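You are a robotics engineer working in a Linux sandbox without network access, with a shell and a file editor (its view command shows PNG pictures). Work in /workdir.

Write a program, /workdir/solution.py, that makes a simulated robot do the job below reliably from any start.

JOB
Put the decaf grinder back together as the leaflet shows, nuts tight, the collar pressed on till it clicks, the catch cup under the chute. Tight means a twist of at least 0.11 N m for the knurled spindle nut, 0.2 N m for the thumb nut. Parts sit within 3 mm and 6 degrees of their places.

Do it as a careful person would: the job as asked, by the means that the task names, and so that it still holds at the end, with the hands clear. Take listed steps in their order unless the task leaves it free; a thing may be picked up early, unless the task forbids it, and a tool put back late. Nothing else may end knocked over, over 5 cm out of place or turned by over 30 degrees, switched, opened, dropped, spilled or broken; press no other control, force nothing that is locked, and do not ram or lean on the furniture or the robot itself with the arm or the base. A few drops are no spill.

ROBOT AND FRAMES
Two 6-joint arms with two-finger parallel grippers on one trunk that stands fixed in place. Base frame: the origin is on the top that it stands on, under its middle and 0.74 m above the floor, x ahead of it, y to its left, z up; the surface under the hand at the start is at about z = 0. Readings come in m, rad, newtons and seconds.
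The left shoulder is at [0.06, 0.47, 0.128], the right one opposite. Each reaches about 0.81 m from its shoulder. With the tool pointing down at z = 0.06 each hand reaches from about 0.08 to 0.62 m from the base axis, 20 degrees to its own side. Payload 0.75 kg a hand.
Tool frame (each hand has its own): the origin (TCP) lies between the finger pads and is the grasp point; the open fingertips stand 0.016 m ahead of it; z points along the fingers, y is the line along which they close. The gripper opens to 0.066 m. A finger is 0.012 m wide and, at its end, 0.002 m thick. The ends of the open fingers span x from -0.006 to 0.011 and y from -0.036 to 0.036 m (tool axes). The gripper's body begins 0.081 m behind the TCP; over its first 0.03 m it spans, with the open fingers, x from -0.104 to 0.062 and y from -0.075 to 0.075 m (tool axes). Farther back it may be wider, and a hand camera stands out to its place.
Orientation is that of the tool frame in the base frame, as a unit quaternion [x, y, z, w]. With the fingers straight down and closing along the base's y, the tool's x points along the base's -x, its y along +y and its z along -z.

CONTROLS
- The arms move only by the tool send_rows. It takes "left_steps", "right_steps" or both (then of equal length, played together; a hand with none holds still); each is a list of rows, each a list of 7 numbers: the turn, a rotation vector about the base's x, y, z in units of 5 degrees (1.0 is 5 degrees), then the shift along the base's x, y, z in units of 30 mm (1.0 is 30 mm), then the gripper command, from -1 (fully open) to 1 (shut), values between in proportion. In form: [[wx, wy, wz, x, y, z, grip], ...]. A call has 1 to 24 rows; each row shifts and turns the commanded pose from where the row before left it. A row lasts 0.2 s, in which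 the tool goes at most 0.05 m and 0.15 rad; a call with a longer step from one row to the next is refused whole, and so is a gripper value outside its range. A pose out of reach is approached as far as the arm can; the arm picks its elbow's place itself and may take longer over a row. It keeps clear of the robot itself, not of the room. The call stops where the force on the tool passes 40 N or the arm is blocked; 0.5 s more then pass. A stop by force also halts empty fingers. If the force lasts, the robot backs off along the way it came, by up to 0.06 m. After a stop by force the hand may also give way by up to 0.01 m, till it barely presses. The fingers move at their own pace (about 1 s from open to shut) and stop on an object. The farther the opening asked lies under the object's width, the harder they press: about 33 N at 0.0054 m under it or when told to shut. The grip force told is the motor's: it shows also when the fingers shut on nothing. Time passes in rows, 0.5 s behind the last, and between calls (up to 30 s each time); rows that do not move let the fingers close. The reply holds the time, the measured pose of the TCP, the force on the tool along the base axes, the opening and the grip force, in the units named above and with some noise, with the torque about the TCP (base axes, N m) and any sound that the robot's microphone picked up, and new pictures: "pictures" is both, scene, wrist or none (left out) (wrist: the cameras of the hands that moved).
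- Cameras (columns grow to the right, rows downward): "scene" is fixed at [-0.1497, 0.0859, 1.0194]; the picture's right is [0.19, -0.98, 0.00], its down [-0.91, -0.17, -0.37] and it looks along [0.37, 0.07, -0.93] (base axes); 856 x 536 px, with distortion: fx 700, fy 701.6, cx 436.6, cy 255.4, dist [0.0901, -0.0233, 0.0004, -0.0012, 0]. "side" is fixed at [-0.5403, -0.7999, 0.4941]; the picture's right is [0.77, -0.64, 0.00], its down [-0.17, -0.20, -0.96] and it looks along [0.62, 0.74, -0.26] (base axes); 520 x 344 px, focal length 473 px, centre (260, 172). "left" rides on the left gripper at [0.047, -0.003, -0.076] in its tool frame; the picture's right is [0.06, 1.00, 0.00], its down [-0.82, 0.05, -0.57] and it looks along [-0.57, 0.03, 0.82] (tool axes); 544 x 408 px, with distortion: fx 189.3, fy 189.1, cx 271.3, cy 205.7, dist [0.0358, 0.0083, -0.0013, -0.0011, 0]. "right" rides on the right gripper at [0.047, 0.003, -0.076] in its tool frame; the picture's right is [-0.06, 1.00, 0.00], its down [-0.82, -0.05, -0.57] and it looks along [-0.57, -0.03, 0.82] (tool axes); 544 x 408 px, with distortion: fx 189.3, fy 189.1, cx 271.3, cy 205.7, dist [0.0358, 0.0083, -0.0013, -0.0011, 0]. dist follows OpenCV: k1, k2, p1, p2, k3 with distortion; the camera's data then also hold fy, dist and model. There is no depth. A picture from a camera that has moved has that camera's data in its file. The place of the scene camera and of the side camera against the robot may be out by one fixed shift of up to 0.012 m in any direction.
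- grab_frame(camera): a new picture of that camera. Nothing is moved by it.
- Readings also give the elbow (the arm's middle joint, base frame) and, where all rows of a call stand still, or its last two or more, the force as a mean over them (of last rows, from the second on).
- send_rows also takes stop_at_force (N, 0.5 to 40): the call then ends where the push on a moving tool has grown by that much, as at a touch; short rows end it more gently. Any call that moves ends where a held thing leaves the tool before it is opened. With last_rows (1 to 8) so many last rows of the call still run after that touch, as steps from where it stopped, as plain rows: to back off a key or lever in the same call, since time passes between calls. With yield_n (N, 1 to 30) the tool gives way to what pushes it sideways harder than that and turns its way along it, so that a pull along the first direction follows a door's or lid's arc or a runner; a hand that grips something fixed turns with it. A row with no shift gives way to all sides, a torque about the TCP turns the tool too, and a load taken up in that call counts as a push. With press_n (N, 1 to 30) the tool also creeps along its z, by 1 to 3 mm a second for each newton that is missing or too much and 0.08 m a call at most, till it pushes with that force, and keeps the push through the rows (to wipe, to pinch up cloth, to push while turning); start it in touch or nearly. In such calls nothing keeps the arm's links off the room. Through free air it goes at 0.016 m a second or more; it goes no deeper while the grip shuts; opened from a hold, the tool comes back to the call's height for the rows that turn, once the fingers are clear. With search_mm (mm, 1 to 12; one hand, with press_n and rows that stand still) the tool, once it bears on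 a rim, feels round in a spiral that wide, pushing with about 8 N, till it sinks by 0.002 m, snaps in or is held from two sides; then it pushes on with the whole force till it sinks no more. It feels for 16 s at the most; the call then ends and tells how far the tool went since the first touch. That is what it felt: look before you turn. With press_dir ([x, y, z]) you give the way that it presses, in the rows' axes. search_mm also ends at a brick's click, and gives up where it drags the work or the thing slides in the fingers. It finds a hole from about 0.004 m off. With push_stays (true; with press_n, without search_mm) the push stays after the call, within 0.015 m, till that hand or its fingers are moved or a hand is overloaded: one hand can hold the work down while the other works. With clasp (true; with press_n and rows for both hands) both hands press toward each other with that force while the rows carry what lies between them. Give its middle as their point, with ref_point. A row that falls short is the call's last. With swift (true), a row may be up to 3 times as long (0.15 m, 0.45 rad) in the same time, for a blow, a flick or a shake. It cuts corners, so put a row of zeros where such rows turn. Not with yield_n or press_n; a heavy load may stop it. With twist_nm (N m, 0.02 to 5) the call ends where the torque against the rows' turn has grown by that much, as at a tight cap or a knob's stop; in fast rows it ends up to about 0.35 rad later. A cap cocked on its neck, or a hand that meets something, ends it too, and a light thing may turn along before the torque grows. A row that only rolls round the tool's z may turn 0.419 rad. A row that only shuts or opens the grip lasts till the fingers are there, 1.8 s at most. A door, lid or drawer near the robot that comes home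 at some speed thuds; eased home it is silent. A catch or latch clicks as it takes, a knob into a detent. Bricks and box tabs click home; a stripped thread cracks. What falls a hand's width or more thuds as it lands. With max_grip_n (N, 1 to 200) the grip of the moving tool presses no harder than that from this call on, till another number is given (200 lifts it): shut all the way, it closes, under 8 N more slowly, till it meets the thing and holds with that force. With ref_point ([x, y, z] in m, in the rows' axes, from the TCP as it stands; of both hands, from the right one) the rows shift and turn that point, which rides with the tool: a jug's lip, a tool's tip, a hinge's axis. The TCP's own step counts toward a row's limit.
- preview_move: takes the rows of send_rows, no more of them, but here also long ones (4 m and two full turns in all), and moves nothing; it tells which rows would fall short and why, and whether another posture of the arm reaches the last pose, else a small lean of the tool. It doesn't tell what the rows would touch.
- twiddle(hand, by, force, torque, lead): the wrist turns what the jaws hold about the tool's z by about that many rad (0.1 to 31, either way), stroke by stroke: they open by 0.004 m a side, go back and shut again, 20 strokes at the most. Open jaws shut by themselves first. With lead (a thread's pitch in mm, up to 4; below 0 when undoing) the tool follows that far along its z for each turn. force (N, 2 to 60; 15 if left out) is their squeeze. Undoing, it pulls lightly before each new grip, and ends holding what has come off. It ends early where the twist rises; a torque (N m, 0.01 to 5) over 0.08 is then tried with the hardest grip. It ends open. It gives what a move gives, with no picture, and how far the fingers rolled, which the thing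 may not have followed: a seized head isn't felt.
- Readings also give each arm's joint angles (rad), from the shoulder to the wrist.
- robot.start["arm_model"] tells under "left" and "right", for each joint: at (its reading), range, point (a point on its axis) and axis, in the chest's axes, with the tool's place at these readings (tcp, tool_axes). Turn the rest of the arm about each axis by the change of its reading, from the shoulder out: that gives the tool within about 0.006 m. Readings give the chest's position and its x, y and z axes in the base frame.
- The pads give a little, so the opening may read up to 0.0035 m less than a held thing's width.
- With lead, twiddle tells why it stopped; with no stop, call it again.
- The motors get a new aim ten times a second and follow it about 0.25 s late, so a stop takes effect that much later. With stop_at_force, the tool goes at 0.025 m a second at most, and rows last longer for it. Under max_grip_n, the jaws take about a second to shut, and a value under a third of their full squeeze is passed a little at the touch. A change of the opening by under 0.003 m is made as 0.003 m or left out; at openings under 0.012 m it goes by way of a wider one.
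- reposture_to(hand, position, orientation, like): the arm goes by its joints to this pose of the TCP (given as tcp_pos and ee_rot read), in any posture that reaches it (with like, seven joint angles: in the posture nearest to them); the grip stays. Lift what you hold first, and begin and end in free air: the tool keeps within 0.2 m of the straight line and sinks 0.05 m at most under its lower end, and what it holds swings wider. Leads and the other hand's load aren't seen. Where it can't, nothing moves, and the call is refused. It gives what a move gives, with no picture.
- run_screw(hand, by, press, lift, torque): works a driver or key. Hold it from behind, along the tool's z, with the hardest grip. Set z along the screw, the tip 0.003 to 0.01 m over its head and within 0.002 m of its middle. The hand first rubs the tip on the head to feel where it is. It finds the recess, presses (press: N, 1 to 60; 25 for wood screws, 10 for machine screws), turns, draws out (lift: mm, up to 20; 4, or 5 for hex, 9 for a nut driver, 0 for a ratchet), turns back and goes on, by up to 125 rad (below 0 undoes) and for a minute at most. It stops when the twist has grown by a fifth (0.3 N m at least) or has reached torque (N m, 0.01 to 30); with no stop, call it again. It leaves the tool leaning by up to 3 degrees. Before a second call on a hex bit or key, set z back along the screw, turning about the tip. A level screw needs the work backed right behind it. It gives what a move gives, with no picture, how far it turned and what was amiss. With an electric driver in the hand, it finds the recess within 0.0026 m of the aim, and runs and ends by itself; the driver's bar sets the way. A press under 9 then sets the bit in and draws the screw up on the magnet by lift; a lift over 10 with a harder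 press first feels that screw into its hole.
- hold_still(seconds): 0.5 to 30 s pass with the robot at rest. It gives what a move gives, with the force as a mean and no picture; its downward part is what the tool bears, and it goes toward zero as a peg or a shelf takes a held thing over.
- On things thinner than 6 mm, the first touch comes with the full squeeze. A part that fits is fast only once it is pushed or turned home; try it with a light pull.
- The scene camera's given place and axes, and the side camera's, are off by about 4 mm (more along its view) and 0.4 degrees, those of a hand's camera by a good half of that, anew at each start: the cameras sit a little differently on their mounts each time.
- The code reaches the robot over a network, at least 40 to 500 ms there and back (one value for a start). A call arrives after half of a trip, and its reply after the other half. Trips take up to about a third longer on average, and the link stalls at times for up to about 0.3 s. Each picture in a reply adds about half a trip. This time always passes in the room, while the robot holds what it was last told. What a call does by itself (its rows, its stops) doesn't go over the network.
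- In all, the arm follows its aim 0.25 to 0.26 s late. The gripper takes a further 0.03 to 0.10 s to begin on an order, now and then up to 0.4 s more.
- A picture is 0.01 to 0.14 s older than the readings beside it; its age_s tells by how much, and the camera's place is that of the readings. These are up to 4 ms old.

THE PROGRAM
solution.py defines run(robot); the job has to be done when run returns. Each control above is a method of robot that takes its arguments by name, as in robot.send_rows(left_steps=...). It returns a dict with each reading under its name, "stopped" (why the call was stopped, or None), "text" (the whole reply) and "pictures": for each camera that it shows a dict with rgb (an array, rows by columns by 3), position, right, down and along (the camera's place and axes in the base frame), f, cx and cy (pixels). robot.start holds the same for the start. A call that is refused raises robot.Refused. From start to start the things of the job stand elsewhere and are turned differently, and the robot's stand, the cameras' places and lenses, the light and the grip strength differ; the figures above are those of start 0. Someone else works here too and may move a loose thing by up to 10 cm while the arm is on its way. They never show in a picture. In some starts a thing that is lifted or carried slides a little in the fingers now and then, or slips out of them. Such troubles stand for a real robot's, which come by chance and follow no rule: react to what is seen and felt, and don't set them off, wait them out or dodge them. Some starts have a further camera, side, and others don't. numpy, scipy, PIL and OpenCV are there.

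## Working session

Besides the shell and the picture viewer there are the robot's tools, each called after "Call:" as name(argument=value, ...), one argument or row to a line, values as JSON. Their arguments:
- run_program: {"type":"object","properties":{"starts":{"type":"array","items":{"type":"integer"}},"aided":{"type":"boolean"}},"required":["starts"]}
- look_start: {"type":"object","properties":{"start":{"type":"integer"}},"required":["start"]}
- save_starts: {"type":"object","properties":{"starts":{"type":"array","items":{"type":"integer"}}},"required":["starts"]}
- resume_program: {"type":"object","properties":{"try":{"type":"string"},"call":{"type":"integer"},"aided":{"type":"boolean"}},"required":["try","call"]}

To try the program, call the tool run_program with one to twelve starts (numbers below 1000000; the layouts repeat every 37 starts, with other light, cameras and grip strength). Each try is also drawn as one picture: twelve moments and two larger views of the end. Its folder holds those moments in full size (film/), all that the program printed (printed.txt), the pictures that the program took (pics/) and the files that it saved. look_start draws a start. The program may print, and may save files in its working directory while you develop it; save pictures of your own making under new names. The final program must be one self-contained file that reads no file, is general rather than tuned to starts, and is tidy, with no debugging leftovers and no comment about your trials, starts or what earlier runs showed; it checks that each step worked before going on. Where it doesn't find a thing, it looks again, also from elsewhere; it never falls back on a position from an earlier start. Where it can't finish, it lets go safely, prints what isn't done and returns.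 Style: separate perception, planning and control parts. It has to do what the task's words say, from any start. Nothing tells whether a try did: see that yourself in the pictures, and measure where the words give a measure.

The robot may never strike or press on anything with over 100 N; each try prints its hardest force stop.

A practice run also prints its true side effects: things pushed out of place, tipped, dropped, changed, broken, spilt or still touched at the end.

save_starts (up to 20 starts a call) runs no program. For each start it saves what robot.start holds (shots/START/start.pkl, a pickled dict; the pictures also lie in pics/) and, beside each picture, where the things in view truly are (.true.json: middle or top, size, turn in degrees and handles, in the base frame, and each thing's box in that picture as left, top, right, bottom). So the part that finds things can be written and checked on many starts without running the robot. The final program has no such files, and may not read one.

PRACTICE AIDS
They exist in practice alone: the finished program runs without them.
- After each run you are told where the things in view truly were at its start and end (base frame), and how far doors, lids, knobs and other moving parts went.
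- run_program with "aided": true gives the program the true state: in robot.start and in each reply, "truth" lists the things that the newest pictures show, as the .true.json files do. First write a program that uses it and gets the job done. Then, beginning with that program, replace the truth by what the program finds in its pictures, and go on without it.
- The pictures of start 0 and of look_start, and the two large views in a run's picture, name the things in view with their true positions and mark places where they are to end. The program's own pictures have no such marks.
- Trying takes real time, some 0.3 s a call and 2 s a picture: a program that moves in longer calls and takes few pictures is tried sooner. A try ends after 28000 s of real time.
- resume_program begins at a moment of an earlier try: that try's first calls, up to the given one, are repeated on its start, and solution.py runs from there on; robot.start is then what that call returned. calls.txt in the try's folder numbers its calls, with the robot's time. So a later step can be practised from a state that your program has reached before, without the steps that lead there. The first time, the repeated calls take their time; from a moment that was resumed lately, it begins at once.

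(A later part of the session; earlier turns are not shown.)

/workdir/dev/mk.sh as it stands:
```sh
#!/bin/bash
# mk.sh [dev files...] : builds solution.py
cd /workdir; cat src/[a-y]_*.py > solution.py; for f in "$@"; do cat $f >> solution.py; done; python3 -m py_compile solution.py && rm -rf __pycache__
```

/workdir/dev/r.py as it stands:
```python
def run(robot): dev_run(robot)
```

```bash
cd /workdir && cat src/g_bench.py src/k_plan.py
```

```text
# ======================================================================================================================
# Perception: what stands on the bench
# ======================================================================================================================

SURE_FIT, GOOD_FIT, FAIR_FIT, FAINT_FIT = 0.66, 0.46, 0.35, 0.27


@dataclass(eq=False)
class Thing:
    """A loose part on the table, and whether a hand's camera has measured it from near by."""
    kind: Kind
    spot: Spot
    measured: bool = False


class Bench:
    """What is known of the motor, the leaflet and the loose parts."""

    def __init__(self):
        self.survey = Survey()
        self.shape = Motor()
        self.motor = self.leaflet = None
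        self.things, self.missed, self.clutter, self.fitted = [], [], [], []

    def solids(self, without=None, clutter=True):
        placed = [(thing.kind.solids, thing.spot.pose()) for thing in self.things if thing is not without]
        if self.motor is not None:
            placed.append((self.shape.solids, self.motor.pose()))
            placed += [(step.kind.solids, self.motor.pose() @ step.at(step.seat)) for step in self.fitted]
        if self.leaflet is not None:
            placed.append(([Leaflet.solid], self.leaflet))
        return [solid.moved(place) for solids, place in placed for solid in solids] + (self.clutter if clutter else [])

    def _overhead(self, views):
        return Overhead(views, [*self.solids(clutter=False), *PLINTHS, TRUNK])

    def find_motor(self, view):
        """Looks for the motor anywhere in a view. Tells whether it is found."""
        for place in self._overhead([view]).motor_places():
            spots = [Spot(*place, yaw, spread=0.015, yaw_spread=0.08) for yaw in np.arange(0, 2 * np.pi, np.pi / 12)]
            fit, spot = max(((self.survey.measure(view, self.shape, spot), spot) for spot in spots), key=lambda pair: pair[0].quality)
            self.last = fit.quality
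            if fit.quality > SURE_FIT and fit.share > 0.4:
                seen = view.camera @ fit.place
                self.motor = Spot(*seen[:2, 3], heading(seen[:, 0]))
                return self.sight_motor(view) is not None
        return False

    def take_stock(self, views, kinds):
        """Finds these loose parts anew, and the first time also all else that stands in the way."""
        self.things = []
        if self.leaflet is None:
            self.leaflet = self._overhead(views).leaflet()
        overhead, missing = self._overhead(views), list(kinds)
        peaks = [(score, place, kind) for kind in set(kinds) for score, place in overhead.peaks(overhead.standing(kind), 6)]
        for score, place, kind in sorted(peaks, key=lambda peak: -peak[0]):
            if kind in missing and score > 0.17 and all(solid.gap([*place, 0.002]) > kind.radius / 2 for solid in self.solids()):
                missing.remove(kind)
                self.things.append(Thing(kind, Spot(*place, overhead.housing_yaw(place) if kind is HOUSING else 0.0)))
                self.things[-1].score = score
        if not self.clutter:
            self.clutter = self._overhead(views).clutter()

    def sight_fingers(self, view, opening):
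        """Tells the survey how a hand's camera sits over its fingers."""
        screens, view.screens = view.screens, []
        fit = self.survey.measure(view, Fingers(opening), None)
        view.screens = screens
        if fit.quality > GOOD_FIT:
            self.survey.add(view, None, fit)

    def sight_motor(self, view):
        """Measures the motor. Returns its pose as this view has it, or None."""
        view = copy(view)
        place = inverse(view.camera) @ self.motor.pose()
        view.screens = view.screens + [(solid, place @ step.at(step.seat)) for step in self.fitted for solid in step.kind.solids]
        fit = refit(view, self.shape, self.survey.measure(view, self.shape, self.motor))
        self.last = fit.quality, fit.share
        if fit.quality < GOOD_FIT or fit.share < 0.15:
            return None
        self.survey.add(view, self.motor, fit)
        return view.camera @ self.survey.measure(view, self.shape, self.motor).place

    def add_fitted(self, step):
        self.fitted.append(step)
        self.shape.bare_posts = [post for post in self.shape.bare_posts if gap(post, step.place) > 0.01]

    def motor_touched(self):
        self.motor = Spot(*self.motor.value, spread=0.002, yaw_spread=0.015)

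    def sight_thing(self, view, thing):
        """Measures a loose part from near by. Tells whether it is there.

        Faint edges will do where the part was missed before and the look round has found it again.
        """
        kind, (x, y, yaw) = thing.kind, thing.spot.value
        spots = [thing.spot]
        if not thing.measured:
            turns = np.arange(0, kind.period, 0.26) if kind is SWEEPER else [0.0]
            spots = [Spot(x, y, yaw + turn, spread=0.006, yaw_spread=0.08) for turn in turns]
        fit, spot = max(((self.survey.measure(view, kind, spot), spot) for spot in spots), key=lambda pair: pair[0].quality)
        fit = refit(view, kind, fit)
        faint = any(other.kind is kind and gap(other.spot.value, (x, y)) < 0.01 for other in self.missed)
        self.last = fit.quality
        if fit.quality < (FAINT_FIT if faint else FAIR_FIT if thing.measured else GOOD_FIT):
            self.missed.append(thing)
            return False
        self.survey.add(view, spot, fit)
        thing.spot, thing.measured = spot, True
        return True

    def sight_load(self, view, kind, held):
        """The pose of a part in the fingers, which was taken at the pose held, and whether it has slid since."""
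        from_pinch = adjoint(inverse(held) @ pose(shift=carry(held, [0, 0, (kind.tip + kind.height) / 2])))
        firm, loose = (from_pinch @ np.diag(np.square(spread)) @ from_pinch.T for spread in (
            [0.004, 0.008, 0.04, 0.0005, 0.0003, 0.0005], [0.005, 0.1, 0.06, 0.0025, 0.0004, 0.004]))
        guess = inverse(view.rig.mount()) @ held
        near, far = fit_shape(view, kind, guess, firm), fit_shape(view, kind, guess, loose)
        shift = np.sqrt(np.mean(np.square(Outline(view, kind, guess).outward_motion @ twist_between(guess, far.place))))
        self.last = near.quality, far.quality, shift, twist_between(guess, far.place)
        if shift > 2.5 and far.quality > max(GOOD_FIT, near.quality + 0.08):
            return view.rig.mount() @ far.place, True
        if near.quality < FAIR_FIT:
            return held, False
        from_top = adjoint(upright(z=kind.rims[0, 1]))
        jitter = from_top @ np.diag(np.square([0.04, 0.04, 0.002, 0.0002, 0.0002, 0.0002])) @ from_top.T
        ray = near.place[:3, :3].T @ near.place[:3, 3] + [0, 0, kind.rims[0, 1]]
        jitter[3:, 3:] += 0.015 ** 2 * np.outer(ray, ray)
        seen, information = near.measurement(jitter)
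        miss = seen + twist_between(guess, near.place)
        return held @ twisted(np.linalg.solve(np.linalg.inv(firm) + information, information @ miss)), False

    def sight_fitted(self, view, step, motor):
        """How far a part is from its seat, as a shift in the motor's axes; None if the picture does not show it there."""
        guess = inverse(view.camera) @ motor @ step.at(step.seat)
        fits = [fit_shape(view, step.kind, guess @ upright(yaw=turn), np.diag(np.square([0.02, 0.02, 0.05, 0.001, 0.001, 0.002])))
                for turn in (np.arange(0, SWEEPER.period, 0.26) if step.kind is SWEEPER else [0.0])]
        fit = max(fits, key=lambda fit: fit.quality)
        self.last = fit.quality
        return twist_between(guess, fit.place)[3:] if fit.quality > FAIR_FIT else None


# ======================================================================================================================
# Planning: grasps, places to hand a part over, and routes
# ======================================================================================================================

class Room:
    """The solids that one arm has to keep clear of. Its own margins may be used up where nothing else will do."""
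    EASY, MARGIN = 0.015, 0.005

    def __init__(self, arm, solids):
        self.arm, self.fitting_costs = arm, {}
        self.normals = np.concatenate([solid.normals for solid in solids] + [[[0, 0, 1]]]).astype(np.float32)
        self.offsets = np.concatenate([solid.offsets for solid in solids] + [[0]]).astype(np.float32)
        self.firsts = np.cumsum([0] + [len(solid.offsets) for solid in solids])

    def gaps(self, joints, opening, cargo=None):
        """The gap that the arm leaves to each solid, and last to the table. Cargo is points in the tool frame."""
        tool = self.arm.rig.tool(joints)
        centres, radii = arm_balls(self.arm.side, joints, tool, opening)
        if cargo is not None:
            centres, radii = np.r_[centres, carry(tool, cargo)], np.r_[radii, np.zeros(len(cargo))]
        beyond = self.normals @ centres.T.astype(np.float32) + self.offsets[:, None]
        return (np.maximum.reduceat(beyond, self.firsts) - radii).min(axis=1)

    def cost(self, tools, opening, margin=MARGIN):
        """How awkward these tool poses are; infinite if one of them is out of reach or not free."""
        total, least = 0.0, 0.0
        for tool in tools:
            joints = self.arm.rig.joints(tool)
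            room = joint_room(joints)
            if room < 0 or (least := min(least, *(gaps := self.gaps(joints, opening)))) < -margin:
                return np.inf
            total += 2 * np.square(np.clip(1 - gaps / self.EASY, 0, 1)).sum() + 6 * max(0, 0.2 - room)
            total += 0.4 * abs(joints[3]) + 0.15 * abs(joints[5])
        return total / len(tools) + (6 - 3 * least / MM if least else 0)

    def raised(self, joints, height):
        """The same posture with the tool at least this high, drawn in and turned up as far as the reach asks."""
        tool = self.arm.rig.tool(joints)
        if tool[2, 3] >= height:
            return joints
        inward = (SHOULDER[self.arm.side] - tool[:3, 3]) * [1, 1, 0]
        for share in np.arange(0, 0.6, 0.03):
            above = self.arm.rig.joints(pose(shift=share * inward) @ lifted(tool, height - tool[2, 3]))
            if above[2] > JOINTS_LOW[2] + 0.1:
                break
        above[5] = joints[5] + wrapped(above[5] - joints[5])
        return np.clip(above, JOINTS_LOW, JOINTS_HIGH)

    def route(self, goal, opening, cargo=None):
        """Close-set postures that lead to a tool pose, as low as they can with room to spare; else None."""
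        start, end = self.arm.joints, self.arm.rig.joints(goal)
        ends = [(self.arm.rig.tool(joints)[:3, 3], self.gaps(joints, opening, cargo) - 2 * MM) for joints in (start, end)]
        best, best_spare = None, -0.012
        for height in np.arange(0.06, 0.4, 0.03):
            stops = [start, self.raised(start, height), self.raised(end, height), end]
            course = np.concatenate([np.linspace(a, b, 2 + int(np.abs((b - a) * [1, 1, 1, .5, .5, .3]).max() / 0.04))[1:]
                                     for a, b in zip(stops, stops[1:])])
            spare = min(self._spare(joints, opening, cargo, ends) for joints in course)
            if spare >= 0:
                return course
            if spare > best_spare:
                best, best_spare = course, spare
        return best

    def way_out(self, opening, cargo):
        """The pose a little higher, and maybe to one side, that leaves the arm most room."""
        def room_at(tool):
            joints = self.arm.rig.joints(tool)
            return np.minimum(self.gaps(joints, opening, cargo), 0.04).sum() + min(0.0, joint_room(joints))

        shifts = [(0, 0, 0.03), *circle(0.03, 0.02, 8)]
        return max((pose(shift=shift) @ self.arm.tool for shift in shifts), key=room_at)

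    def _spare(self, joints, opening, cargo, ends):
        """By how much a posture on a route keeps its distance, which may be less near the route's ends."""
        place = self.arm.rig.tool(joints)[:3, 3]
        wanted = np.min([gaps + 0.15 * np.linalg.norm(place - end) for end, gaps in ends], axis=0)
        return (self.gaps(joints, opening, cargo) - np.minimum(wanted, 0.022)).min()


def open_width(kind):
    return min(kind.width + 0.016, FULL_OPENING)


def release_width(kind):
    return min(kind.width + (0.006 if kind is CUP else 0.01), FULL_OPENING)


def grasp_pose(kind, place, yaw, tilt, lift=0.0):
    """The tool pose that takes a part standing at a place. A nut is taken on the axis that the wrist rolls about."""
    low = kind.tip + lift + abs(np.sin(tilt)) * (0.0067 if tilt > 0 else 0.0037)
    middle = (low + kind.height) / 2
    across = 0.0 if kind in (SPINDLE_NUT, THUMB_NUT) and not tilt else 2 * MM
    return pointing_down(carry(place, [0, 0, middle]), yaw, tilt) @ pose(shift=(-across, 0, (middle - low) / np.cos(tilt) - FINGERTIP))


def withdrawn(tool, height):
    """A tool pose drawn up by a height; a hand that leans forward is also drawn back."""
    back = -tool[:3, 2] * [1, 1, 0] * (0.8 if tool[2, 0] < 0 else 0.0)
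    return pose(shift=height * (back + [0, 0, 1])) @ tool


def rise(kind):
    """How far above its grasp the hand waits to look at a part."""
    return kind.height - kind.tip + 0.03


def rest_pose(side):
    """Where an idle hand waits: drawn in, and high above all that stands on the bench."""
    yaw = 0.0 if side == "left" else 0.75
    return pointing_down(SHOULDER[side] * [1, 1, 0] + [0.2 * np.cos(yaw), 0.2 * np.sin(yaw), 0.27], yaw)


def tilt_cost(tilt):
    """A hand that leans forward sees its work at a flat angle."""
    return 2 * abs(tilt) + 12 * max(0.0, tilt - 0.2) ** 2


@dataclass
class Plan:
    """How an arm takes a part, and where it sets it down for the other if it cannot fit it itself."""
    cost: float
    arm: object
    kind: Kind
    yaw: float
    tilt: float
    lift: float
    relay: np.ndarray = None

    def grasp(self, place):
        return grasp_pose(self.kind, place, self.yaw, self.tilt, self.lift)

    def held(self, place):
        return inverse(self.grasp(place)) @ place

    def lookout(self, place):
        return withdrawn(self.grasp(place), rise(self.kind))


def easiest_first(plans):
    return sorted((plan for plan in plans if plan.cost < np.inf), key=lambda plan: plan.cost)


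class Planner:
    YAWS = np.arange(-np.pi, np.pi, np.pi / 12)
    # Ways to hold a part: the hand's tilt, and how much higher than usual the fingers take it.
    GRIPS = list(product((0.0, -0.2, 0.2, -0.4, 0.4, -0.6, 0.6, 0.75, 0.9, 1.1), [0.0]))
    FITTING_GRIPS = {Screwing: list(product((0.0, 0.12, 0.2, 0.3), [0.0])),
                     Sliding: list(product(np.arange(-6, 12) / 10, [0.0, 0.012]))}
    # Views of the motor that show how an arm differs from its readings: out, sideways, height, yaw and tilt.
    MOTOR_VIEWS = {"left": ((0.02, 0, 0.27, 0, 0), (0, 0.05, 0.22, -1.2, 0), (0.02, -0.05, 0.22, 1.2, 0),
                            (-0.08, 0, 0.22, 0, 0.35), (0.02, 0, 0.21, -2, -0.1), (-0.06, 0.06, 0.24, -0.6, -0.2)),
                   "right": ((-0.08, 0, 0.24, 0, 0), (-0.1, 0.08, 0.2, -0.8, 0), (-0.1, -0.08, 0.2, 0.8, 0.2),
                             (-0.16, 0, 0.16, 0, 0.3))}
    # Views that cover the bench: x, y and yaw.
    BENCH_VIEWS = {"left": ((0.13, 0.22, 0), (0.32, 0.36, -1.5), (0.3, 0.52, -1.5)),
                   "right": ((0.42, -0.1, 0.6), (0.45, -0.24, 0.3), (0.33, -0.12, 1.5), (0.14, -0.17, 0), (0.3, -0.28, 1.5))}

    def __init__(self, bench, arms):
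        self.bench, self.arms = bench, arms

    def other(self, arm):
        return self.arms["left" if arm.side == "right" else "right"]

    def room(self, arm, without=None, other_rests=True):
        other = self.other(arm)
        tool = rest_pose(other.side) if other_rests else other.tool
        centres, radii = arm_balls(other.side, other.rig.joints(tool), tool, FULL_OPENING)
        bones = [Solid(corners(centre - radius, centre + radius)) for centre, radius in zip(centres, radii) if radius > 0.02]
        hand = Solid(corners((-0.105, -0.075, -0.15), (0.063, 0.075, FINGERTIP))).moved(tool)
        return Room(arm, [*self.bench.solids(without), *PLINTHS, TRUNK, *bones, hand])

    def grasps(self, room, kind, place, grips):
        """All free grasps of a part at a place, the easiest first."""
        yaws = self.YAWS
        if kind is SWEEPER:
            yaws = heading(place[:, 0]) + np.arange(4) * np.pi / 2
        elif kind is HOUSING:
            yaws = heading(place[:, 0]) + np.add.outer([0, np.pi], [-1.05, -0.8, -0.55, -0.3, 0.3, 0.55, 0.8, 1.05]).ravel()
        plans = []
        for yaw, (tilt, lift) in product(yaws, grips):
            plan = Plan(tilt_cost(tilt) + (3 if lift else 0), room.arm, kind, yaw, tilt, lift)
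            plan.cost += room.cost([plan.grasp(place), plan.lookout(place)], open_width(kind))
            plans.append(plan)
        return easiest_first(plans)

    def placing(self, room, kind, held, path, turns=YAWS):
        """The cost of the easiest way to bring a held part along a path of poses, and the part's turn for it."""
        costs = [room.cost([place @ upright(yaw=turn) @ inverse(held) for place in path[::-1]], release_width(kind))
                 for turn in turns]
        return min(costs), turns[np.argmin(costs)]

    def fitting(self, room, step, held, tilt):
        """The same for the path of a step. A nut begins early in the arc of its strokes."""
        path = [self.bench.motor.pose() @ place for place in step.path()]
        if not isinstance(step, Screwing):
            turns = {HOUSING: (0, np.pi), CUP: np.arange(0, 2 * np.pi, 0.08)}.get(step.kind, self.YAWS)
            return self.placing(room, step.kind, held, path, turns)
        first, last = self.arc(room, step, tilt)
        if first - last < 0.9:
            return np.inf, 0.0
        yaws = np.linspace(first, last, 11)[:5]
        cost, turn = self.placing(room, step.kind, held, path, yaws - heading(-(path[0] @ inverse(held))[:3, 0]))
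        return cost + 10 / (first - last) - 1.8, turn

    def _direct(self, room, step, place):
        """Plans by which one arm takes a part from a place and fits it."""
        known, plans = room.fitting_costs, self.grasps(room, step.kind, place, self.FITTING_GRIPS.get(type(step), self.GRIPS))
        for plan in plans:
            key = (plan.tilt, plan.lift, plan.yaw if step.kind is HOUSING else None)
            if key not in known:
                known[key] = self.fitting(room, step, plan.held(place), plan.tilt)[0]
            plan.cost += known[key] + (8 if plan.tilt and isinstance(step, Screwing) else 0.5 * tilt_cost(plan.tilt))
        return easiest_first(plans)

    def _relays(self, rooms, fitters, step, thing):
        """Plans by which an arm moves a part to a free place from where one of the fitters can go on."""
        kind, place, plans = step.kind, thing.spot.pose(), []
        for room in rooms:
            grasps = self.grasps(room, kind, place, self.GRIPS)[:40]
            firsts = list({plan.tilt: plan for plan in grasps[::-1]}.values())[::-1][:3]
            for spot in self._free_places(room, kind)[:12] if grasps else []:
                spot = spot @ upright(yaw=thing.spot.value[2])
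                costs = [self.placing(room, kind, plan.held(place), [lifted(spot, HOVER), spot])[0] for plan in firsts]
                if min(costs) == np.inf or not (onward := [plan for fitter in fitters for plan in self._direct(fitter, step, spot)]):
                    continue
                rest = dict(zip([plan.tilt for plan in firsts], np.array(costs) + min(plan.cost for plan in onward)))
                plans += [replace(plan, cost=plan.cost + rest.get(plan.tilt, np.inf) + 1, relay=spot) for plan in grasps]
                break
        return plans

    def _free_places(self, room, kind):
        """Bare places on the table, first those that are roomy and in easy reach of this arm and the left one."""
        points = np.array(list(product(np.arange(0.08, 0.5, 0.015), np.arange(-0.2, 0.5, 0.015), [0.005])))
        gaps = np.maximum.reduceat(room.normals @ points.T + room.offsets[:, None], room.firsts)[:-1].min(axis=0)
        gaps -= max(np.hypot(*solid.points[:, :2].T).max() for solid in kind.solids)
        reaches = np.array([np.linalg.norm((points - SHOULDER[side])[:, :2], axis=1) for side in (room.arm.side, "left")])
        strain = (np.maximum(reaches - 0.47, 0) + np.maximum(0.3 - reaches, 0)).sum(axis=0) - np.minimum(gaps, 0.06)
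        places = []
        for point in points[[k for k in np.argsort(strain) if gaps[k] > 0.018]]:
            if all(gap(point, other) > 0.04 for other in places):
                places.append(point)
        return [upright(*point[:2]) for point in places]

    def arc(self, room, step, tilt):
        """The first and last yaw of the longest clockwise stroke that a hand with this tilt can give a nut."""
        place = self.bench.motor.pose() @ step.at(step.seat + step.LIFT)
        ahead = heading(place[:3, 3] - SHOULDER[room.arm.side])
        runs = [[]]
        for yaw in ahead + np.arange(2.7, -2.71, -0.1):
            tool = grasp_pose(step.kind, place, yaw, tilt)
            if room.cost([tool, lifted(tool, step.start - step.seat)], release_width(step.kind), 0.0) < np.inf:
                runs[-1].append(yaw)
            else:
                runs.append([])
        longest = max(runs, key=len) or [ahead]
        return longest[0], longest[-1]

    def _lookout(self, room, place, yaw, tilt):
        """A free tool pose at a place, or drawn in from it as far as needed; else None."""
        inward = (SHOULDER[room.arm.side] - place) * [1, 1, 0]
        for share in np.arange(0, 0.6, 0.03):
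            tool = pointing_down(place + share * inward, yaw, tilt)
            if room.cost([tool], FULL_OPENING) < 1.2 and room.gaps(room.arm.rig.joints(tool), FULL_OPENING).min() > 0.03:
                return tool
        return None

    def tour(self, arm, number):
        """Poses from which a hand sees the motor, if its place is known, and the bench. They differ with the number."""
        wishes = [((x, y, 0.24), yaw, 0.0) for x, y, yaw in self.BENCH_VIEWS[arm.side]]
        if self.bench.motor is not None:
            centre = carry(self.bench.motor.pose(), [0, 0.015, 0])
            ahead = heading(centre - SHOULDER[arm.side])
            wishes = [(carry(upright(*centre[:2], yaw=ahead), view[:3]), ahead + view[3], view[4])
                      for view in self.MOTOR_VIEWS[arm.side]] + wishes
        room, change = self.room(arm), np.sin(2.4 * number)
        tools = [self._lookout(room, np.add(place, [0.04 * change, 0, 0]), yaw + 0.3 * change, tilt) for place, yaw, tilt in wishes]
        return [tool for tool in tools if tool is not None]

    def parking(self, arm, kind, held):
        """A free place where an arm can set down the part that it holds; else None."""
        room = self.room(arm)
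        return next((place for place in self._free_places(room, kind)
                     if self.placing(room, kind, held, [lifted(place, HOVER), place])[0] < np.inf), None)

    def plans(self, step, thing):
        """All ways to get a part to its place, the easiest first."""
        rooms = [self.room(self.arms[side], thing) for side in SIDES]
        fitters = rooms if isinstance(step, Sliding) else rooms[:1]
        plans = [plan for room in fitters for plan in self._direct(room, step, thing.spot.pose())]
        if min((plan.cost for plan in plans), default=np.inf) > 5:
            plans += self._relays(rooms, fitters, step, thing)
        return easiest_first(plans)
```

```bash
cd /workdir && cat src/m_arm.py
```

```text
# ======================================================================================================================
# Control: one arm
# ======================================================================================================================

class Lag:
    """A Kalman filter for how far an aim must lead each joint: a sag, plus play in the way that it turns.

    Both have a fixed part, and a part that grows with the lever of the hand's weight about that joint.
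    """
    FIRST = np.array([[0, 0, 2.8, 0], [9, 75, 8, 22], [0, 0, 6, 0], [0, 0, 2.5, 0], [-1, 0, 4, 0], [0, 0, 2.8, 0]]) * 1e-3
    SPREAD = np.array([[2, 0, 1, 0], [8, 20, 3, 8], [8, 30, 2, 5], [2, 30, 1, 0], [4, 30, 1, 5], [2, 0, 1, 0]]) * 1e-3
    JOINT_SCATTER, TOOL_SCATTER = 0.001, np.array([0.002] * 3 + [0.0005] * 3)

    def __init__(self, side):
        self.side = side
        self.state, self.doubt = self.FIRST.flatten(), np.diag(self.SPREAD.flatten() ** 2)

    def _terms(self, joints, way):
        tool, twists = joint_twists(self.side, joints)
        levers = tool[2, :3] @ (twists[3:] + np.cross(twists[:3].T, [0, 0, -HAND / 2]).T)
        return block_diag(*np.c_[np.ones(6), levers, way, way * np.abs(levers)])

    def lead(self, joints, way):
        return self._terms(joints, way) @ self.state

    def learn(self, joints, way, lead, known, travel):
        """Takes in the lead of the joints that are known to have turned, after a move of some length."""
        drift = self.SPREAD * [0, 0, min(0.03 + 0.4 * travel, 0.3), 0]
        drift[:, 0] = 0.0007 + min(0.01 * travel, 0.003)
        self.doubt += np.diag(drift.flatten() ** 2)
        terms = self._terms(joints, way)[known]
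        scatter = (np.linalg.pinv(joint_twists(self.side, joints)[1]) * self.TOOL_SCATTER)[known]
        variance = terms @ self.doubt @ terms.T + scatter @ scatter.T + self.JOINT_SCATTER ** 2 * np.eye(len(terms))
        gain = self.doubt @ terms.T @ np.linalg.inv(variance)
        self.state += gain @ (lead[known] - terms @ self.state)
        self.doubt -= gain @ terms @ self.doubt


class Arm:
    """Moves one arm to true poses. Its joints stick, so each command leads its joint in the way that it is to turn."""
    ROW_SHIFT, ROW_TURN = 0.04, 0.125
    LEVERS = np.array([0.04, 0.04, 0.02, 1.0, 1.0, 0.5])
    STIFFNESS = np.array([280.0, 280.0, 280.0, 60.0, 60.0, 25.0])
    TURNING_BACK = np.array([0.0, 0.9, 0.4, 0.0, 0.0, 0.0]) * MM

    def __init__(self, robot, side):
        self.robot, self.side, self.rig, self.lag = robot, side, ArmRig(side), Lag(side)
        self.heard = ""
        self._read(robot.start)
        self.aim, self.way, self.anchored = self.joints.copy(), np.zeros(6), False
        self.grip = -1.0
        self.camera_offset = self.reading[:3, 3] - self._tool_in(robot.start["pictures"][side])[:3, 3]

    def _read(self, reply):
        self.reply = reply
        self.reading = pose(Rotation.from_quat(reply[self.side + "_ee_rot"]).as_rotvec(), reply[self.side + "_tcp_pos"])
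        self.joints = np.delete(reply[self.side + "_joint angles"], 2)
        tool, twists = joint_twists(self.side, self.joints)
        self.joints += np.linalg.pinv(twists[3:]) @ twist_between(tool, self.reading)[3:]
        self.opening = reply[self.side + "_opening"]
        self.force = np.array(reply[self.side + "_wrist_force"])
        self.twist = self.reading[:3, 2] @ reply[self.side + "_wrist_torque"]
        self.heard += reply.get("heard") or ""

    def _tool_in(self, picture):
        return given_pose(picture) @ inverse(camera_mount(self.side))

    @property
    def tool(self):
        return self.rig.tool(self.joints)

    def view(self):
        picture = self.robot.grab_frame(camera=self.side)["pictures"][self.side]
        self.joints = backward(self.side, pose(shift=self.camera_offset) @ self._tool_in(picture))
        view = View(picture, self.rig, self.joints)
        view.screens = [(FINGER_SOLID, inverse(self.rig.mount()) @ frame) for frame in finger_poses(self.opening)]
        return view

    def _rows(self, aims, most_turn=0.148, most_shift=0.049):
        rows, last = [], forward(self.side, self.aim)
        for aim in aims:
            now = forward(self.side, aim)
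            turn, shift = turn_of(now[:3, :3] @ last[:3, :3].T), now[:3, 3] - last[:3, 3]
            count = 1 + int(max(np.linalg.norm(turn) / most_turn, np.linalg.norm(shift) / most_shift))
            rows += [[*map(float, np.r_[turn / np.radians(5), shift / 0.03] / count), float(self.grip)]] * count
            last = now
        return rows

    def send(self, aims, most_turn=0.148, **options):
        """Sends joint aims, one to a row. Tells whether the robot stopped short."""
        rows = self._rows(aims, most_turn)
        for first in range(0, len(rows), 24):
            self._read(self.robot.send_rows(**{self.side + "_steps": rows[first:first + 24]}, pictures="none", **options))
            if self.reply["stopped"] or "out of reach" in self.reply["text"]:
                slipped = "left the tool" in (self.reply["stopped"] or "")
                self.anchor()
                if slipped:
                    raise Slipped(f"a part has slipped out of the {self.side} hand")
                return True
        self.aim = np.array(aims[-1])
        return False

    def anchor(self):
        """Rows only shift the robot's aim; this sets it outright, to where it holds the arm as it stands."""
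        self.way = np.zeros(6)
        self.aim = self.joints + self.lag.lead(self.joints, self.way)
        tool = forward(self.side, self.aim)
        try:
            self._read(self.robot.reposture_to(hand=self.side, position=tool[:3, 3].tolist(),
                                               orientation=Rotation.from_matrix(tool[:3, :3]).as_quat().tolist(),
                                               like=self.reply[self.side + "_joint angles"]))
            self.anchored = True
        except self.robot.Refused:
            self.anchored = False

    def can_reach(self, course):
        """Whether the robot would let the arm go through these joint readings."""
        stops = np.array(course)[np.unique(np.linspace(0, len(course) - 1, 12).astype(int))]
        reply = self.robot.preview_move(**{self.side + "_steps": self._rows(stops, np.inf, np.inf)})
        return "every row is in reach" in reply["text"]

    def follow(self, course, learn=True, **options):
        """Goes through joint readings, one to a row. With learn, the arm must end in free air."""
        start, rest, run = self.joints, self.joints, np.zeros(6)
        aims, aim = [], self.aim
        for joints in course:
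            turning = np.abs(joints - rest) > np.where((joints - rest) * self.way < 0, 8e-4, 1e-6)
            way = np.where(turning, np.sign(joints - rest), self.way)
            if not aims and (way != self.way).any():
                aims.append(np.where(way != self.way, rest + self.lag.lead(rest, way), aim))
            run = np.where(way == self.way, run, 0) + np.abs(joints - rest) * turning
            self.way, rest = way, np.where(turning, joints, rest)
            aim = np.where(turning, joints + self.lag.lead(joints, way), aim)
            aims.append(aim)
        stopped = self.send(aims, **options)
        if learn and self.anchored and not stopped:
            self.lag.learn(self.joints, self.way, self.aim - self.joints, run > 8e-4, np.abs(self.joints - start).max())
        return stopped

    def travel(self, course, pace=1.0, **options):
        """Goes through close-set joint readings at a share of full speed, easing in and out."""
        course = np.array([self.joints, *course])
        tools = [forward(self.side, joints) for joints in course]
        steps = np.array([twist_between(*pair) for pair in zip(tools, tools[1:])])
        lengths = np.maximum(np.linalg.norm(steps[:, :3], axis=1) / self.ROW_TURN, np.linalg.norm(steps[:, 3:], axis=1) / self.ROW_SHIFT)
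        marks = np.r_[0, np.cumsum(lengths / pace + 1e-9)]
        stations = [marks[-1]]
        while (stride := min(1, 0.12 + 0.8 * (marks[-1] - stations[-1]), 0.4 + 0.4 * stations[-1])) < stations[-1]:
            stations.append(stations[-1] - stride)
        return self.follow(np.array([np.interp(stations[::-1], marks, column) for column in course.T]).T, **options)

    def glide(self, tool, pace=0.5, **options):
        """Goes straight to a true pose."""
        start = self.tool
        twist = twist_between(start, tool)
        return self.travel([self.rig.joints(start @ twisted(share * twist)) for share in np.linspace(0, 1, 11)[1:]], pace, **options)

    def miss(self, tool):
        return np.linalg.norm(twist_between(self.tool, tool) * self.LEVERS)

    def step(self, tool, **options):
        """A short move to a true pose. The sticky joints turn back only where the others cannot make up for them."""
        twists = joint_twists(self.side, self.joints + self.rig.value[:6])[1] * self.LEVERS[:, None]
        miss = twist_between(self.tool, tool) * self.LEVERS

        def cost(change):
            return np.linalg.norm(miss - twists @ change) + self.TURNING_BACK @ (change * self.way < 0)

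        choices = [twists * [1, shoulder, elbow, 1, 1, 1] for shoulder, elbow in product((0, 1), repeat=2)]
        change = min((np.linalg.solve(used.T @ used + 0.012 ** 2 * np.eye(6), used.T @ miss) for used in choices), key=cost)
        shares = np.linspace(0, 1, 3 + int(np.linalg.norm(miss) / 0.003))[1:]
        return self.follow([self.joints + change * share for share in shares], **options)

    def sink_to(self, tool, tolerance=0.0006, slack=0.0015, tries=9):
        """Comes down to a true pose in ever shorter steps, which trim the rest. It may end too low by slack."""
        for _ in range(tries):
            above = self.tool[2, 3] - tool[2, 3]
            if -slack < above < 0.6 * slack and self.miss(lifted(tool, above)) < tolerance:
                break
            self.step(lifted(tool, 0.3 * above if above > 0.003 else above if -slack < above < 0 else 0.0))
        return self.miss(tool)

    def feel(self, shift, stride=0.002, give=0.003):
        """Shifts the aim in short steps, till the tool stays behind by give. Tells whether it went the whole way.

        Nothing is trimmed on the way, so that what the tool meets can guide it.
        """
        start, joints, length = self.tool, self.joints, np.linalg.norm(shift)
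        change = self.rig.joints(pose(shift=shift) @ start) - joints
        moving = (change * self.way > 0) | (np.abs(change) > 0.003)
        rest = self.aim - self.lag.lead(joints, self.way)
        self.way, lags = np.where(moving, np.sign(change), self.way), [0.0]
        for share in np.linspace(0, 1, 1 + int(np.ceil(length / stride - 0.01)))[1:]:
            change = moving * (self.rig.joints(pose(shift=share * shift) @ start) - joints)
            stopped = self.send([rest + change + self.lag.lead(joints + change, self.way)])
            lags.append(share * length - (self.tool - start)[:3, 3] @ shift / length)
            if stopped or lags[-1] > give and lags[-2] > give - 0.9 * stride:
                return False
        return True

    def push(self, force, rest):
        """Loads the joints, from an aim at which they rest, so that the tool pushes with a force and no torque."""
        tool, twists = joint_twists(self.side, self.joints)
        return self.send([rest + twists[3:].T @ tool[:3, :3].T @ force / self.STIFFNESS])

    def is_held_down(self):
        """Pulls up lightly, and tells whether the tool stays."""
        self.anchor()
        height = self.tool[2, 3]
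        self.send([self.aim] * 5, press_n=2.0, press_dir=[0.0, 0.0, 1.0])
        stays = self.tool[2, 3] < height + 0.004
        self.anchor()
        return stays

    def roll(self, angle, fast=False, **options):
        """Turns the last joint alone."""
        self.way[5] = np.sign(angle)
        angles = np.linspace(0, angle, 2 + int(abs(angle) / (0.4 if fast else 0.145)))[1:]
        return self.send(self.aim + np.outer(angles, np.eye(6)[5]), 0.41, **options)

    def open_to(self, opening):
        self.grip = float(np.clip(1 - 2 * opening / FULL_OPENING, -1, 1))
        self.send([self.aim])


class NutRunner:
    """Runs a nut down its post with one hand, stroke by stroke, and tightens it.

    arc: the yaws of the hand between which it is free, clockwise. locate: a function that measures the motor's pose.
    """

    def __init__(self, arm, step, tilt, arc, locate):
        self.arm, self.step, self.tilt, self.arc, self.locate = arm, step, tilt, arc, locate
        self.motor = None
        self.turned, self.needed = 0.0, 2 * np.pi * (step.start - step.seat) / step.PITCH
        self.idle_twists = [0.05]

    @property
    def yaw(self):
        return np.mean(self.arc) + wrapped(heading(-self.arm.tool[:3, 0]) - np.mean(self.arc))

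    def swing(self, angle, fast=False, **options):
        """Turns the hand about the post, by its last joint alone if that lies on the post's axis."""
        arm, post = self.arm, self.motor @ self.step.at(0)
        tool, yaw = arm.tool, self.yaw
        if np.hypot(*tool[:2, 2]) < 0.05 and gap(tool[:3, 3], post[:3, 3]) < 0.0022:
            stopped = arm.roll(angle, fast, **options)
        else:
            angles = np.linspace(0, angle, 2 + int(abs(angle) / arm.ROW_TURN))[1:]
            course = [arm.rig.joints(post @ upright(yaw=each) @ inverse(post) @ tool) for each in angles]
            stopped = arm.follow(course, learn=False, **options)
        if arm.grip == 1:
            self.turned += yaw - self.yaw
        return stopped

    def engage(self, motor):
        """Gives the nut its first stroke. Tells whether the thread has taken it."""
        self.motor, self.turned = motor, 0.0
        self.swing(self.arc[1] - self.yaw, twist_nm=0.15)
        return self.arm.is_held_down()

    def regrip(self, look):
        arm, step = self.arm, self.step
        for _ in range(3):
            arm.open_to(release_width(step.kind))
            self.swing(self.arc[0] - self.yaw, fast=True)
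            if look:
                self.motor = self.locate()
            grasp = grasp_pose(step.kind, self.motor @ step.at(step.seat + step.LIFT), self.arc[0], self.tilt)
            if arm.sink_to(grasp, tolerance=0.0009, slack=0.0018, tries=5) < 0.004:
                arm.open_to(0.0)
            if abs(arm.opening - step.kind.width) < 0.004:
                return
            look = True
        raise Stuck(f"the fingers do not find the {step.kind.name} on its post")

    def stroke(self):
        """Turns the nut as far as the hand can, fast while its seat is far. Tells whether it met resistance."""
        free = min(self.yaw - self.arc[1], self.needed - 2.5 - self.turned)
        stopped = free > 0.3 and self.swing(-free, fast=True, twist_nm=0.15)
        if not stopped and self.yaw > self.arc[1] + 0.3:
            stopped = self.swing(self.arc[1] - self.yaw, twist_nm=0.1)
        if not stopped:
            self.idle_twists.append(-self.arm.twist)
        return stopped

    def wring(self, wanted):
        """Turns on by little steps, till the twist is as wanted or the fingers slide. Returns the highest twist."""
        arm, idle = self.arm, max(0.04, np.median(self.idle_twists))
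        start, twists = arm.tool[:3, 3], [0.0]
        while len(twists) < 16 and self.yaw > self.arc[1] and gap(arm.tool[:3, 3], start) < 0.002 and twists[-1] < wanted:
            if self.swing(-0.05):
                break
            twists.append(-arm.twist - idle)
        self.last = twists
        return max(twists)

    def run(self):
        """Ends with the nut tight and still in the fingers."""
        step, firm_tries, look = self.step, 0, True
        for count in range(40):
            self.regrip(look or count % 3 == 0)
            before, twist = self.turned, 0.0
            try:
                look = self.stroke()
                if look and (self.turned > self.needed - 4 or self.turned < before + 0.6):
                    twist = self.wring(step.twist + 0.1)
            except Slipped:
                look = True
            firm_tries += twist > step.twist + 0.04
            if twist > step.twist + 0.1 or firm_tries == 2:
                return
            if self.turned > self.needed + 15:
                break
        raise Stuck(f"the {step.kind.name} does not get tight")
```

```bash
cd /workdir && cat src/p_job.py src/z_run.py
```

```text
# ======================================================================================================================
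# Control: both arms at the bench
# ======================================================================================================================

@dataclass
class Load:
    """A part in a hand, with its pose in the tool frame as it was taken and as it was last seen."""
    arm: Arm
    kind: Kind
    tilt: float
    taken: np.ndarray
    held: np.ndarray
    slid: bool = False

    @property
    def place(self):
        return self.arm.tool @ self.held

    def tool_for(self, place):
        return place @ inverse(self.held)

    def points(self):
        return carry(self.held, np.concatenate([solid.points for solid in self.kind.solids]))


class Hands:
    """Looks round the bench, takes parts up and sets them down. One arm works while the other rests."""

    def __init__(self, robot):
        self.robot = robot
        self.arms = {side: Arm(robot, side) for side in SIDES}
        self.bench = Bench()
        self.planner = Planner(self.bench, self.arms)
        self.scene_rig = FixedRig()
        self.tours, self.close_views = 0, []
        self.load = None

    def move(self, arm, tool):
        """Takes an arm along a free route to a pose."""
        cargo = self.load.points() if self.load and self.load.arm is arm else None
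        for _ in range(3):
            if not arm.anchored:
                arm.anchor()
            opening = max(arm.opening, (1 - arm.grip) * FULL_OPENING / 2)
            room = self.planner.room(arm, other_rests=False)
            course = room.route(tool, opening, cargo)
            if course is not None and not arm.travel(course):
                return
            arm.glide(room.way_out(opening, cargo))
        raise Mishap(f"the {arm.side} arm finds no free route")

    def rest(self, arm):
        if np.linalg.norm(arm.tool[:3, 3] - rest_pose(arm.side)[:3, 3]) > 0.04:
            self.move(arm, rest_pose(arm.side))

    def go(self, arm, tool):
        self.rest(self.planner.other(arm))
        self.move(arm, tool)

    def rise_and_rest(self):
        for arm in self.arms.values():
            arm.anchor()
            if arm.tool[2, 3] < 0.22:
                arm.glide(lifted(arm.tool, 0.26 - arm.tool[2, 3]), pace=1.0)
        for side in SIDES[::-1]:
            self.rest(self.arms[side])

    def find_motor(self):
        """Looks for the motor with the scene camera, and with the left hand's where that fails."""
        picture = self.robot.grab_frame(camera="scene")["pictures"]["scene"]
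        if self.bench.find_motor(View(picture, self.scene_rig, given_pose(picture))) or self.bench.motor is not None:
            return
        for number, arm in product(range(2), self.arms.values()):
            for tool in self.planner.tour(arm, number):
                self.go(arm, tool)
                if self.bench.find_motor(arm.view()):
                    return
        raise Stuck("the grinder's motor is not to be found")

    def look_round(self):
        """Takes both hands' cameras over the bench. That shows where the hands truly are, and where the parts stand."""
        views, self.close_views = self.close_views, []
        self.find_motor()
        self.bench.motor_touched()
        for arm in self.arms.values():
            arm.grip, sightings = -1.0, 0
            for number, tool in enumerate(self.planner.tour(arm, self.tours)):
                self.go(arm, tool)
                views.append(arm.view())
                if self.tours == 0 and number < 2:
                    self.bench.sight_fingers(views[-1], arm.opening)
                sightings += self.bench.sight_motor(views[-1]) is not None
            if sightings < 2 and self.tours == 0:
                raise Mishap(f"the {arm.side} camera does not find the motor")
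        self.tours += 1
        self.bench.take_stock(views, [step.kind for step in STEPS if step not in self.bench.fitted])

    def sight(self, arm, thing):
        view = arm.view()
        if not self.bench.sight_thing(view, thing):
            self.close_views = [view]
            raise Mishap(f"the {thing.kind.name} is not where it was seen")

    def choose(self, step, thing):
        """The easiest plan for a part that the robot agrees to."""
        for plan in self.planner.plans(step, thing)[:25]:
            arm = plan.arm
            self.rest(self.planner.other(arm))
            course = self.planner.room(arm).route(plan.lookout(thing.spot.pose()), FULL_OPENING)
            if course is not None and arm.can_reach([*course, arm.rig.joints(plan.grasp(thing.spot.pose()))]):
                return plan
        raise Mishap(f"no hand can get at the {thing.kind.name}")

    def approach(self, step, thing):
        """Brings a hand over a part and measures it there. Returns the plan for taking it."""
        kind = thing.kind
        for _ in range(3):
            plan = self.choose(step, thing)
            arm, before = plan.arm, thing.spot.value.copy()
            arm.grip = 1 - 2 * open_width(kind) / FULL_OPENING
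            self.go(arm, plan.lookout(thing.spot.pose()))
            self.sight(arm, thing)
            turn = wrapped(thing.spot.value[2] - before[2], kind.period) if kind.period else 0.0
            plan.yaw += turn
            cost = self.planner.room(arm, thing).cost([plan.grasp(thing.spot.pose())], open_width(kind))
            if abs(turn) < 0.15 and cost < plan.cost + 6:
                return plan
        raise Mishap(f"there is no room to take the {kind.name}")

    def close_on(self, plan, thing):
        """Comes down round a part, with a last look on the way, and shuts the fingers. Tells whether they hold it."""
        arm, kind = plan.arm, thing.kind
        arm.glide(withdrawn(plan.grasp(thing.spot.pose()), rise(kind) - 0.02))
        self.sight(arm, thing)
        if kind is SWEEPER:
            plan.yaw += wrapped(thing.spot.value[2] - plan.yaw, kind.period)
        grasp, tolerance = plan.grasp(thing.spot.pose()), 0.0008 if kind.radius < 0.02 else 0.0014
        arm.sink_to(withdrawn(grasp, rise(kind) - 0.026), tolerance=0.0015, slack=0.003)
        if kind.height - kind.tip > 0.015:
            arm.glide(withdrawn(grasp, 0.006), pace=0.3)
        if arm.sink_to(grasp, tolerance, slack=1.3 * tolerance) < 2.5 * tolerance:
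            arm.open_to(0.0)
        if -0.005 < arm.opening - kind.width < 0.003:
            return True
        arm.open_to(open_width(kind))
        arm.glide(withdrawn(arm.tool, rise(kind)))
        return False

    def pick(self, plan, thing):
        arm, kind = plan.arm, thing.kind
        if not any(self.close_on(plan, thing) for _ in range(3)):
            raise Mishap(f"the fingers did not get hold of the {kind.name}")
        held = inverse(arm.tool) @ thing.spot.pose()
        held = pose((held[1, 2] / held[2, 2], 0, 0)) @ held
        held[1, 3] = 0.0
        self.bench.things.remove(thing)
        self.load = Load(arm, kind, plan.tilt, held, held)
        arm.glide(withdrawn(lifted(arm.tool, 0.008), 0.022))
        self.check_hold()

    def check_hold(self):
        if self.load.arm.opening < self.load.kind.width - 0.008:
            raise Slipped(f"the {self.load.kind.name} has slipped out of the fingers")

    def look_at_load(self):
        """Measures how the part lies in the fingers. Returns the view."""
        load = self.load
        self.check_hold()
        view = load.arm.view()
        load.held, load.slid = self.bench.sight_load(view, load.kind, load.taken)
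        view.screens += [(solid, inverse(load.arm.rig.mount()) @ load.held) for solid in load.kind.solids]
        return view

    def let_go(self, arm, kind, height):
        """Opens the fingers, and draws the hand back till they are this far above where they were."""
        arm.anchor()
        if self.load:
            self.check_hold()
        arm.open_to(release_width(kind))
        self.load = None
        arm.glide(arm.tool @ upright(z=height / min(arm.tool[2, 2], -0.7)))

    def set_down(self, place=None):
        """Stands the part on the table, at the given place if that is free, else at another."""
        load, arm, kind = self.load, self.load.arm, self.load.kind
        for option in (place, self.planner.parking(arm, kind, load.held)):
            if option is not None:
                cost, turn = self.planner.placing(self.planner.room(arm), kind, load.held, [lifted(option, HOVER), option])
                if cost < np.inf:
                    break
        else:
            raise Stuck(f"there is no place to set the {kind.name} down")
        place = option @ upright(yaw=turn)
        self.go(arm, load.tool_for(lifted(place, HOVER)))
        self.look_at_load()
        clear = 0.012 if load.slid else 0.005
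        arm.sink_to(load.tool_for(lifted(place, clear)), tolerance=0.002, slack=0.002)
        arm.feel((clear + 0.012) * DOWN, give=0.002)
        standing = Thing(kind, Spot(*load.place[:2, 3], heading(load.place[:, 0])))
        self.let_go(arm, kind, rise(kind))
        self.bench.things.append(standing)

    def fetch(self, step):
        """Gets the step's part into the hand that is to fit it."""
        for _ in range(3):
            things = [thing for thing in self.bench.things if thing.kind is step.kind]
            if not things:
                raise Mishap(f"the {step.kind.name} is not to be seen")
            thing = min(things, key=lambda thing: gap(thing.spot.value, SHOULDER["left"]))
            plan = self.approach(step, thing)
            self.pick(plan, thing)
            if plan.relay is None:
                return
            self.set_down(plan.relay)
        raise Mishap(f"the {step.kind.name} cannot be brought into reach")


# ======================================================================================================================
# The job
# ======================================================================================================================

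class Job(Hands):
    """Goes through the leaflet's steps."""
    NUDGES = [*circle(1.1 * MM, count=6)[[0, 3, 1, 4, 2, 5], :2], *circle(2.2 * MM, count=8)[[0, 4, 2, 6, 1, 5, 3, 7], :2]]
    TRIES = 8
    nudges = None

    def motor_near(self, view, step):
        """The motor's upright pose, such that the step's place is where this view has it."""
        self.bench.motor_touched()
        seen = self.bench.sight_motor(view)
        if seen is None:
            return self.bench.motor.pose()
        entry = step.at(step.entry)
        return upright(*carry(seen, entry[:3, 3]), heading(seen[:, 0])) @ inverse(entry)

    def take_aim(self, step):
        """Measures the part in the fingers and the motor in one picture. Returns the motor's pose."""
        view = self.look_at_load()
        if self.load.slid:
            raise Mishap(f"the {step.kind.name} has slid in the fingers")
        return self.motor_near(view, step)

    def present(self, step):
        """Holds the part over its place. Returns the turn about its own axis with which it is to go there."""
        load = self.load
        cost, yaw = self.planner.fitting(self.planner.room(load.arm), step, load.held, load.tilt)
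        if cost == np.inf:
            raise Mishap(f"the {step.kind.name} cannot be fitted as it is held")
        self.go(load.arm, load.tool_for(self.bench.motor.pose() @ step.path()[0] @ upright(yaw=yaw)))
        return upright(yaw=yaw)

    def lower(self, step, goal):
        """Lets the part down from its entry till it rests. Tells whether its foot has come to the height goal."""
        load, arm = self.load, self.load.arm

        def down_to(height):
            return (load.place[2, 3] - height) * DOWN

        free = arm.feel(down_to(max(step.entry - 0.008, goal - 0.006)))
        if free and step.entry - goal > 0.02:
            arm.glide(pose(shift=down_to(goal + 0.006)) @ arm.tool, pace=0.25, learn=False)
        if free:
            arm.feel(down_to(goal - 0.008))
        self.check_hold()
        return load.place[2, 3] < goal + min(0.0045, 0.0018 + 0.17 * (step.entry - goal))

    def insert(self, step, turn, goal, takes=None):
        """Puts the part down to the height goal, and tries beside its place where it meets a rim.

        takes: a further test of each try, as a function of the motor's pose.
        """
        load, arm = self.load, self.load.arm
        motor = self.take_aim(step)
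        for number, nudge in enumerate([(0, 0), (0, 0), *islice(self.nudges, 6)]):
            def tool_at(height):
                return load.tool_for(motor @ upright(*nudge) @ step.at(height) @ turn)

            arm.glide(tool_at(step.entry + 0.009), pace=0.3)
            if number < 2 or number % 3 == 0:
                motor = self.take_aim(step)
            arm.sink_to(tool_at(step.entry + 0.003))
            if self.lower(step, goal) and (takes is None or takes(motor)):
                return
            arm.glide(lifted(arm.tool, max(0.002, step.entry + 0.007 - load.place[2, 3])), pace=0.25)
        raise Mishap(f"the {step.kind.name} does not go into its place")

    def screw(self, step, turn):
        arm, tilt = self.load.arm, self.load.tilt
        arc = self.planner.arc(self.planner.room(arm), step, tilt)
        runner = NutRunner(arm, step, tilt, arc, lambda: self.motor_near(arm.view(), step))
        self.insert(step, turn, step.start, runner.engage)
        self.load = None
        runner.run()

    def press(self, step, turn):
        """Sets the part on, and presses it ever harder till it clicks."""
        arm = self.load.arm
        arm.heard = ""
        self.insert(step, turn, step.seat + 0.003)
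        arm.anchor()
        rest = arm.joints + arm.lag.lead(arm.joints, np.array([0, 1, 1, 0, 0, 0]))
        for force in np.arange(6, 40, 3):
            if "snap" in arm.heard or "click" in arm.heard:
                return
            if arm.push(force * DOWN, rest):
                break
        if not arm.is_held_down():
            raise Mishap(f"the {step.kind.name} has not clicked")

    def slide(self, step, turn):
        """Slides the part in just above its floor, trims its place by eye, and lets it down."""
        load, arm = self.load, self.load.arm
        *_, outside, inside = (place @ turn for place in step.path())
        motor = self.take_aim(step)
        arm.glide(load.tool_for(motor @ lifted(outside, 0.02)), pace=0.4)
        motor = self.take_aim(step)
        arm.sink_to(load.tool_for(motor @ outside), slack=0.001)
        motor = self.take_aim(step)
        arm.glide(load.tool_for(motor @ upright(y=-0.005) @ inside), pace=0.2, learn=False)
        for _ in range(5):
            arm.step(load.tool_for(motor @ inside), learn=False)
            motor = self.take_aim(step)
            if gap(load.place[:3, 3], (motor @ inside)[:3, 3]) < 0.0012:
                break
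        arm.feel((load.place[2, 3] - step.seat + 0.004) * DOWN, stride=0.001, give=0.0015)
        if gap(load.place[:3, 3], (motor @ inside)[:3, 3]) > 0.0025:
            raise Mishap(f"the {step.kind.name} does not go into its place")

    def back_out(self, step):
        """Takes the part back to where it hovered."""
        load, hover = self.load, self.bench.motor.pose() @ step.path()[0]
        shift = hover[:3, 3] - load.place[:3, 3]
        if isinstance(step, Sliding):
            load.arm.glide(pose(shift=shift * [1, 1, 0]) @ lifted(load.arm.tool, 0.001), pace=0.25)
        load.arm.glide(lifted(load.arm.tool, max(0.002, shift[2])), pace=0.3)

    def put_in_place(self, step):
        arm, turn = self.load.arm, self.present(step)
        try:
            if isinstance(step, Sliding):
                self.slide(step, turn)
            elif isinstance(step, Screwing):
                self.screw(step, turn)
            elif isinstance(step, Clicking):
                self.press(step, turn)
            else:
                self.insert(step, turn, step.seat)
        except Mishap:
            if self.load:
                self.back_out(step)
            raise
        self.let_go(arm, step.kind, step.kind.height - step.kind.tip + 0.012)
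        self.bench.add_fitted(step)

    def recover(self, mishap):
        """Empties the hands after a mishap. Tells whether the bench is still as it is known."""
        known = self.load is not None and not isinstance(mishap, Slipped)
        try:
            if known:
                self.set_down()
        except Slipped:
            known = False
        self.load = None
        return known

    def fit(self, step):
        known, self.nudges = self.tours > 0, cycle(self.NUDGES)
        for _ in range(self.TRIES):
            try:
                if not known:
                    self.look_round()
                self.fetch(step)
                self.put_in_place(step)
                return
            except Mishap as mishap:
                print(f"Trying again: {mishap}.")
                known = self.recover(mishap)
        raise Stuck(f"the {step.kind.name} could not be fitted")

    def clear_away(self):
        """Sets down what is still held, and takes both hands away from the work."""
        if self.load:
            self.recover(None)
        for arm in self.arms.values():
            if arm.grip == 1:
                arm.open_to(min(arm.opening + 0.01, FULL_OPENING))
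            self.rest(arm)

    def do(self):
        self.rise_and_rest()
        for step in STEPS:
            self.fit(step)


def run(robot):
    job = Job(robot)
    for part in (job.do, job.clear_away):
        try:
            part()
        except (Stuck, Mishap, robot.Refused) as trouble:
            print(f"Stopped: {trouble}.")
    left = [step.kind.name for step in STEPS if step not in job.bench.fitted]
    print(f"Not fitted: {', '.join(left)}." if left else "The grinder is back together.")
```

```bash
cd /workdir && dev/mk.sh dev/h.py dev/r.py && ls runs | tail -12 && df -h /workdir | tail -1
```

```text
028_start9
029_start12
029_start16
029_start7
030_start0
030_start1
030_start2
030_start3
030_start4
030_start5
030_start6
030_start8
/dev/vda        252G  3.9G   78G   5% /
```

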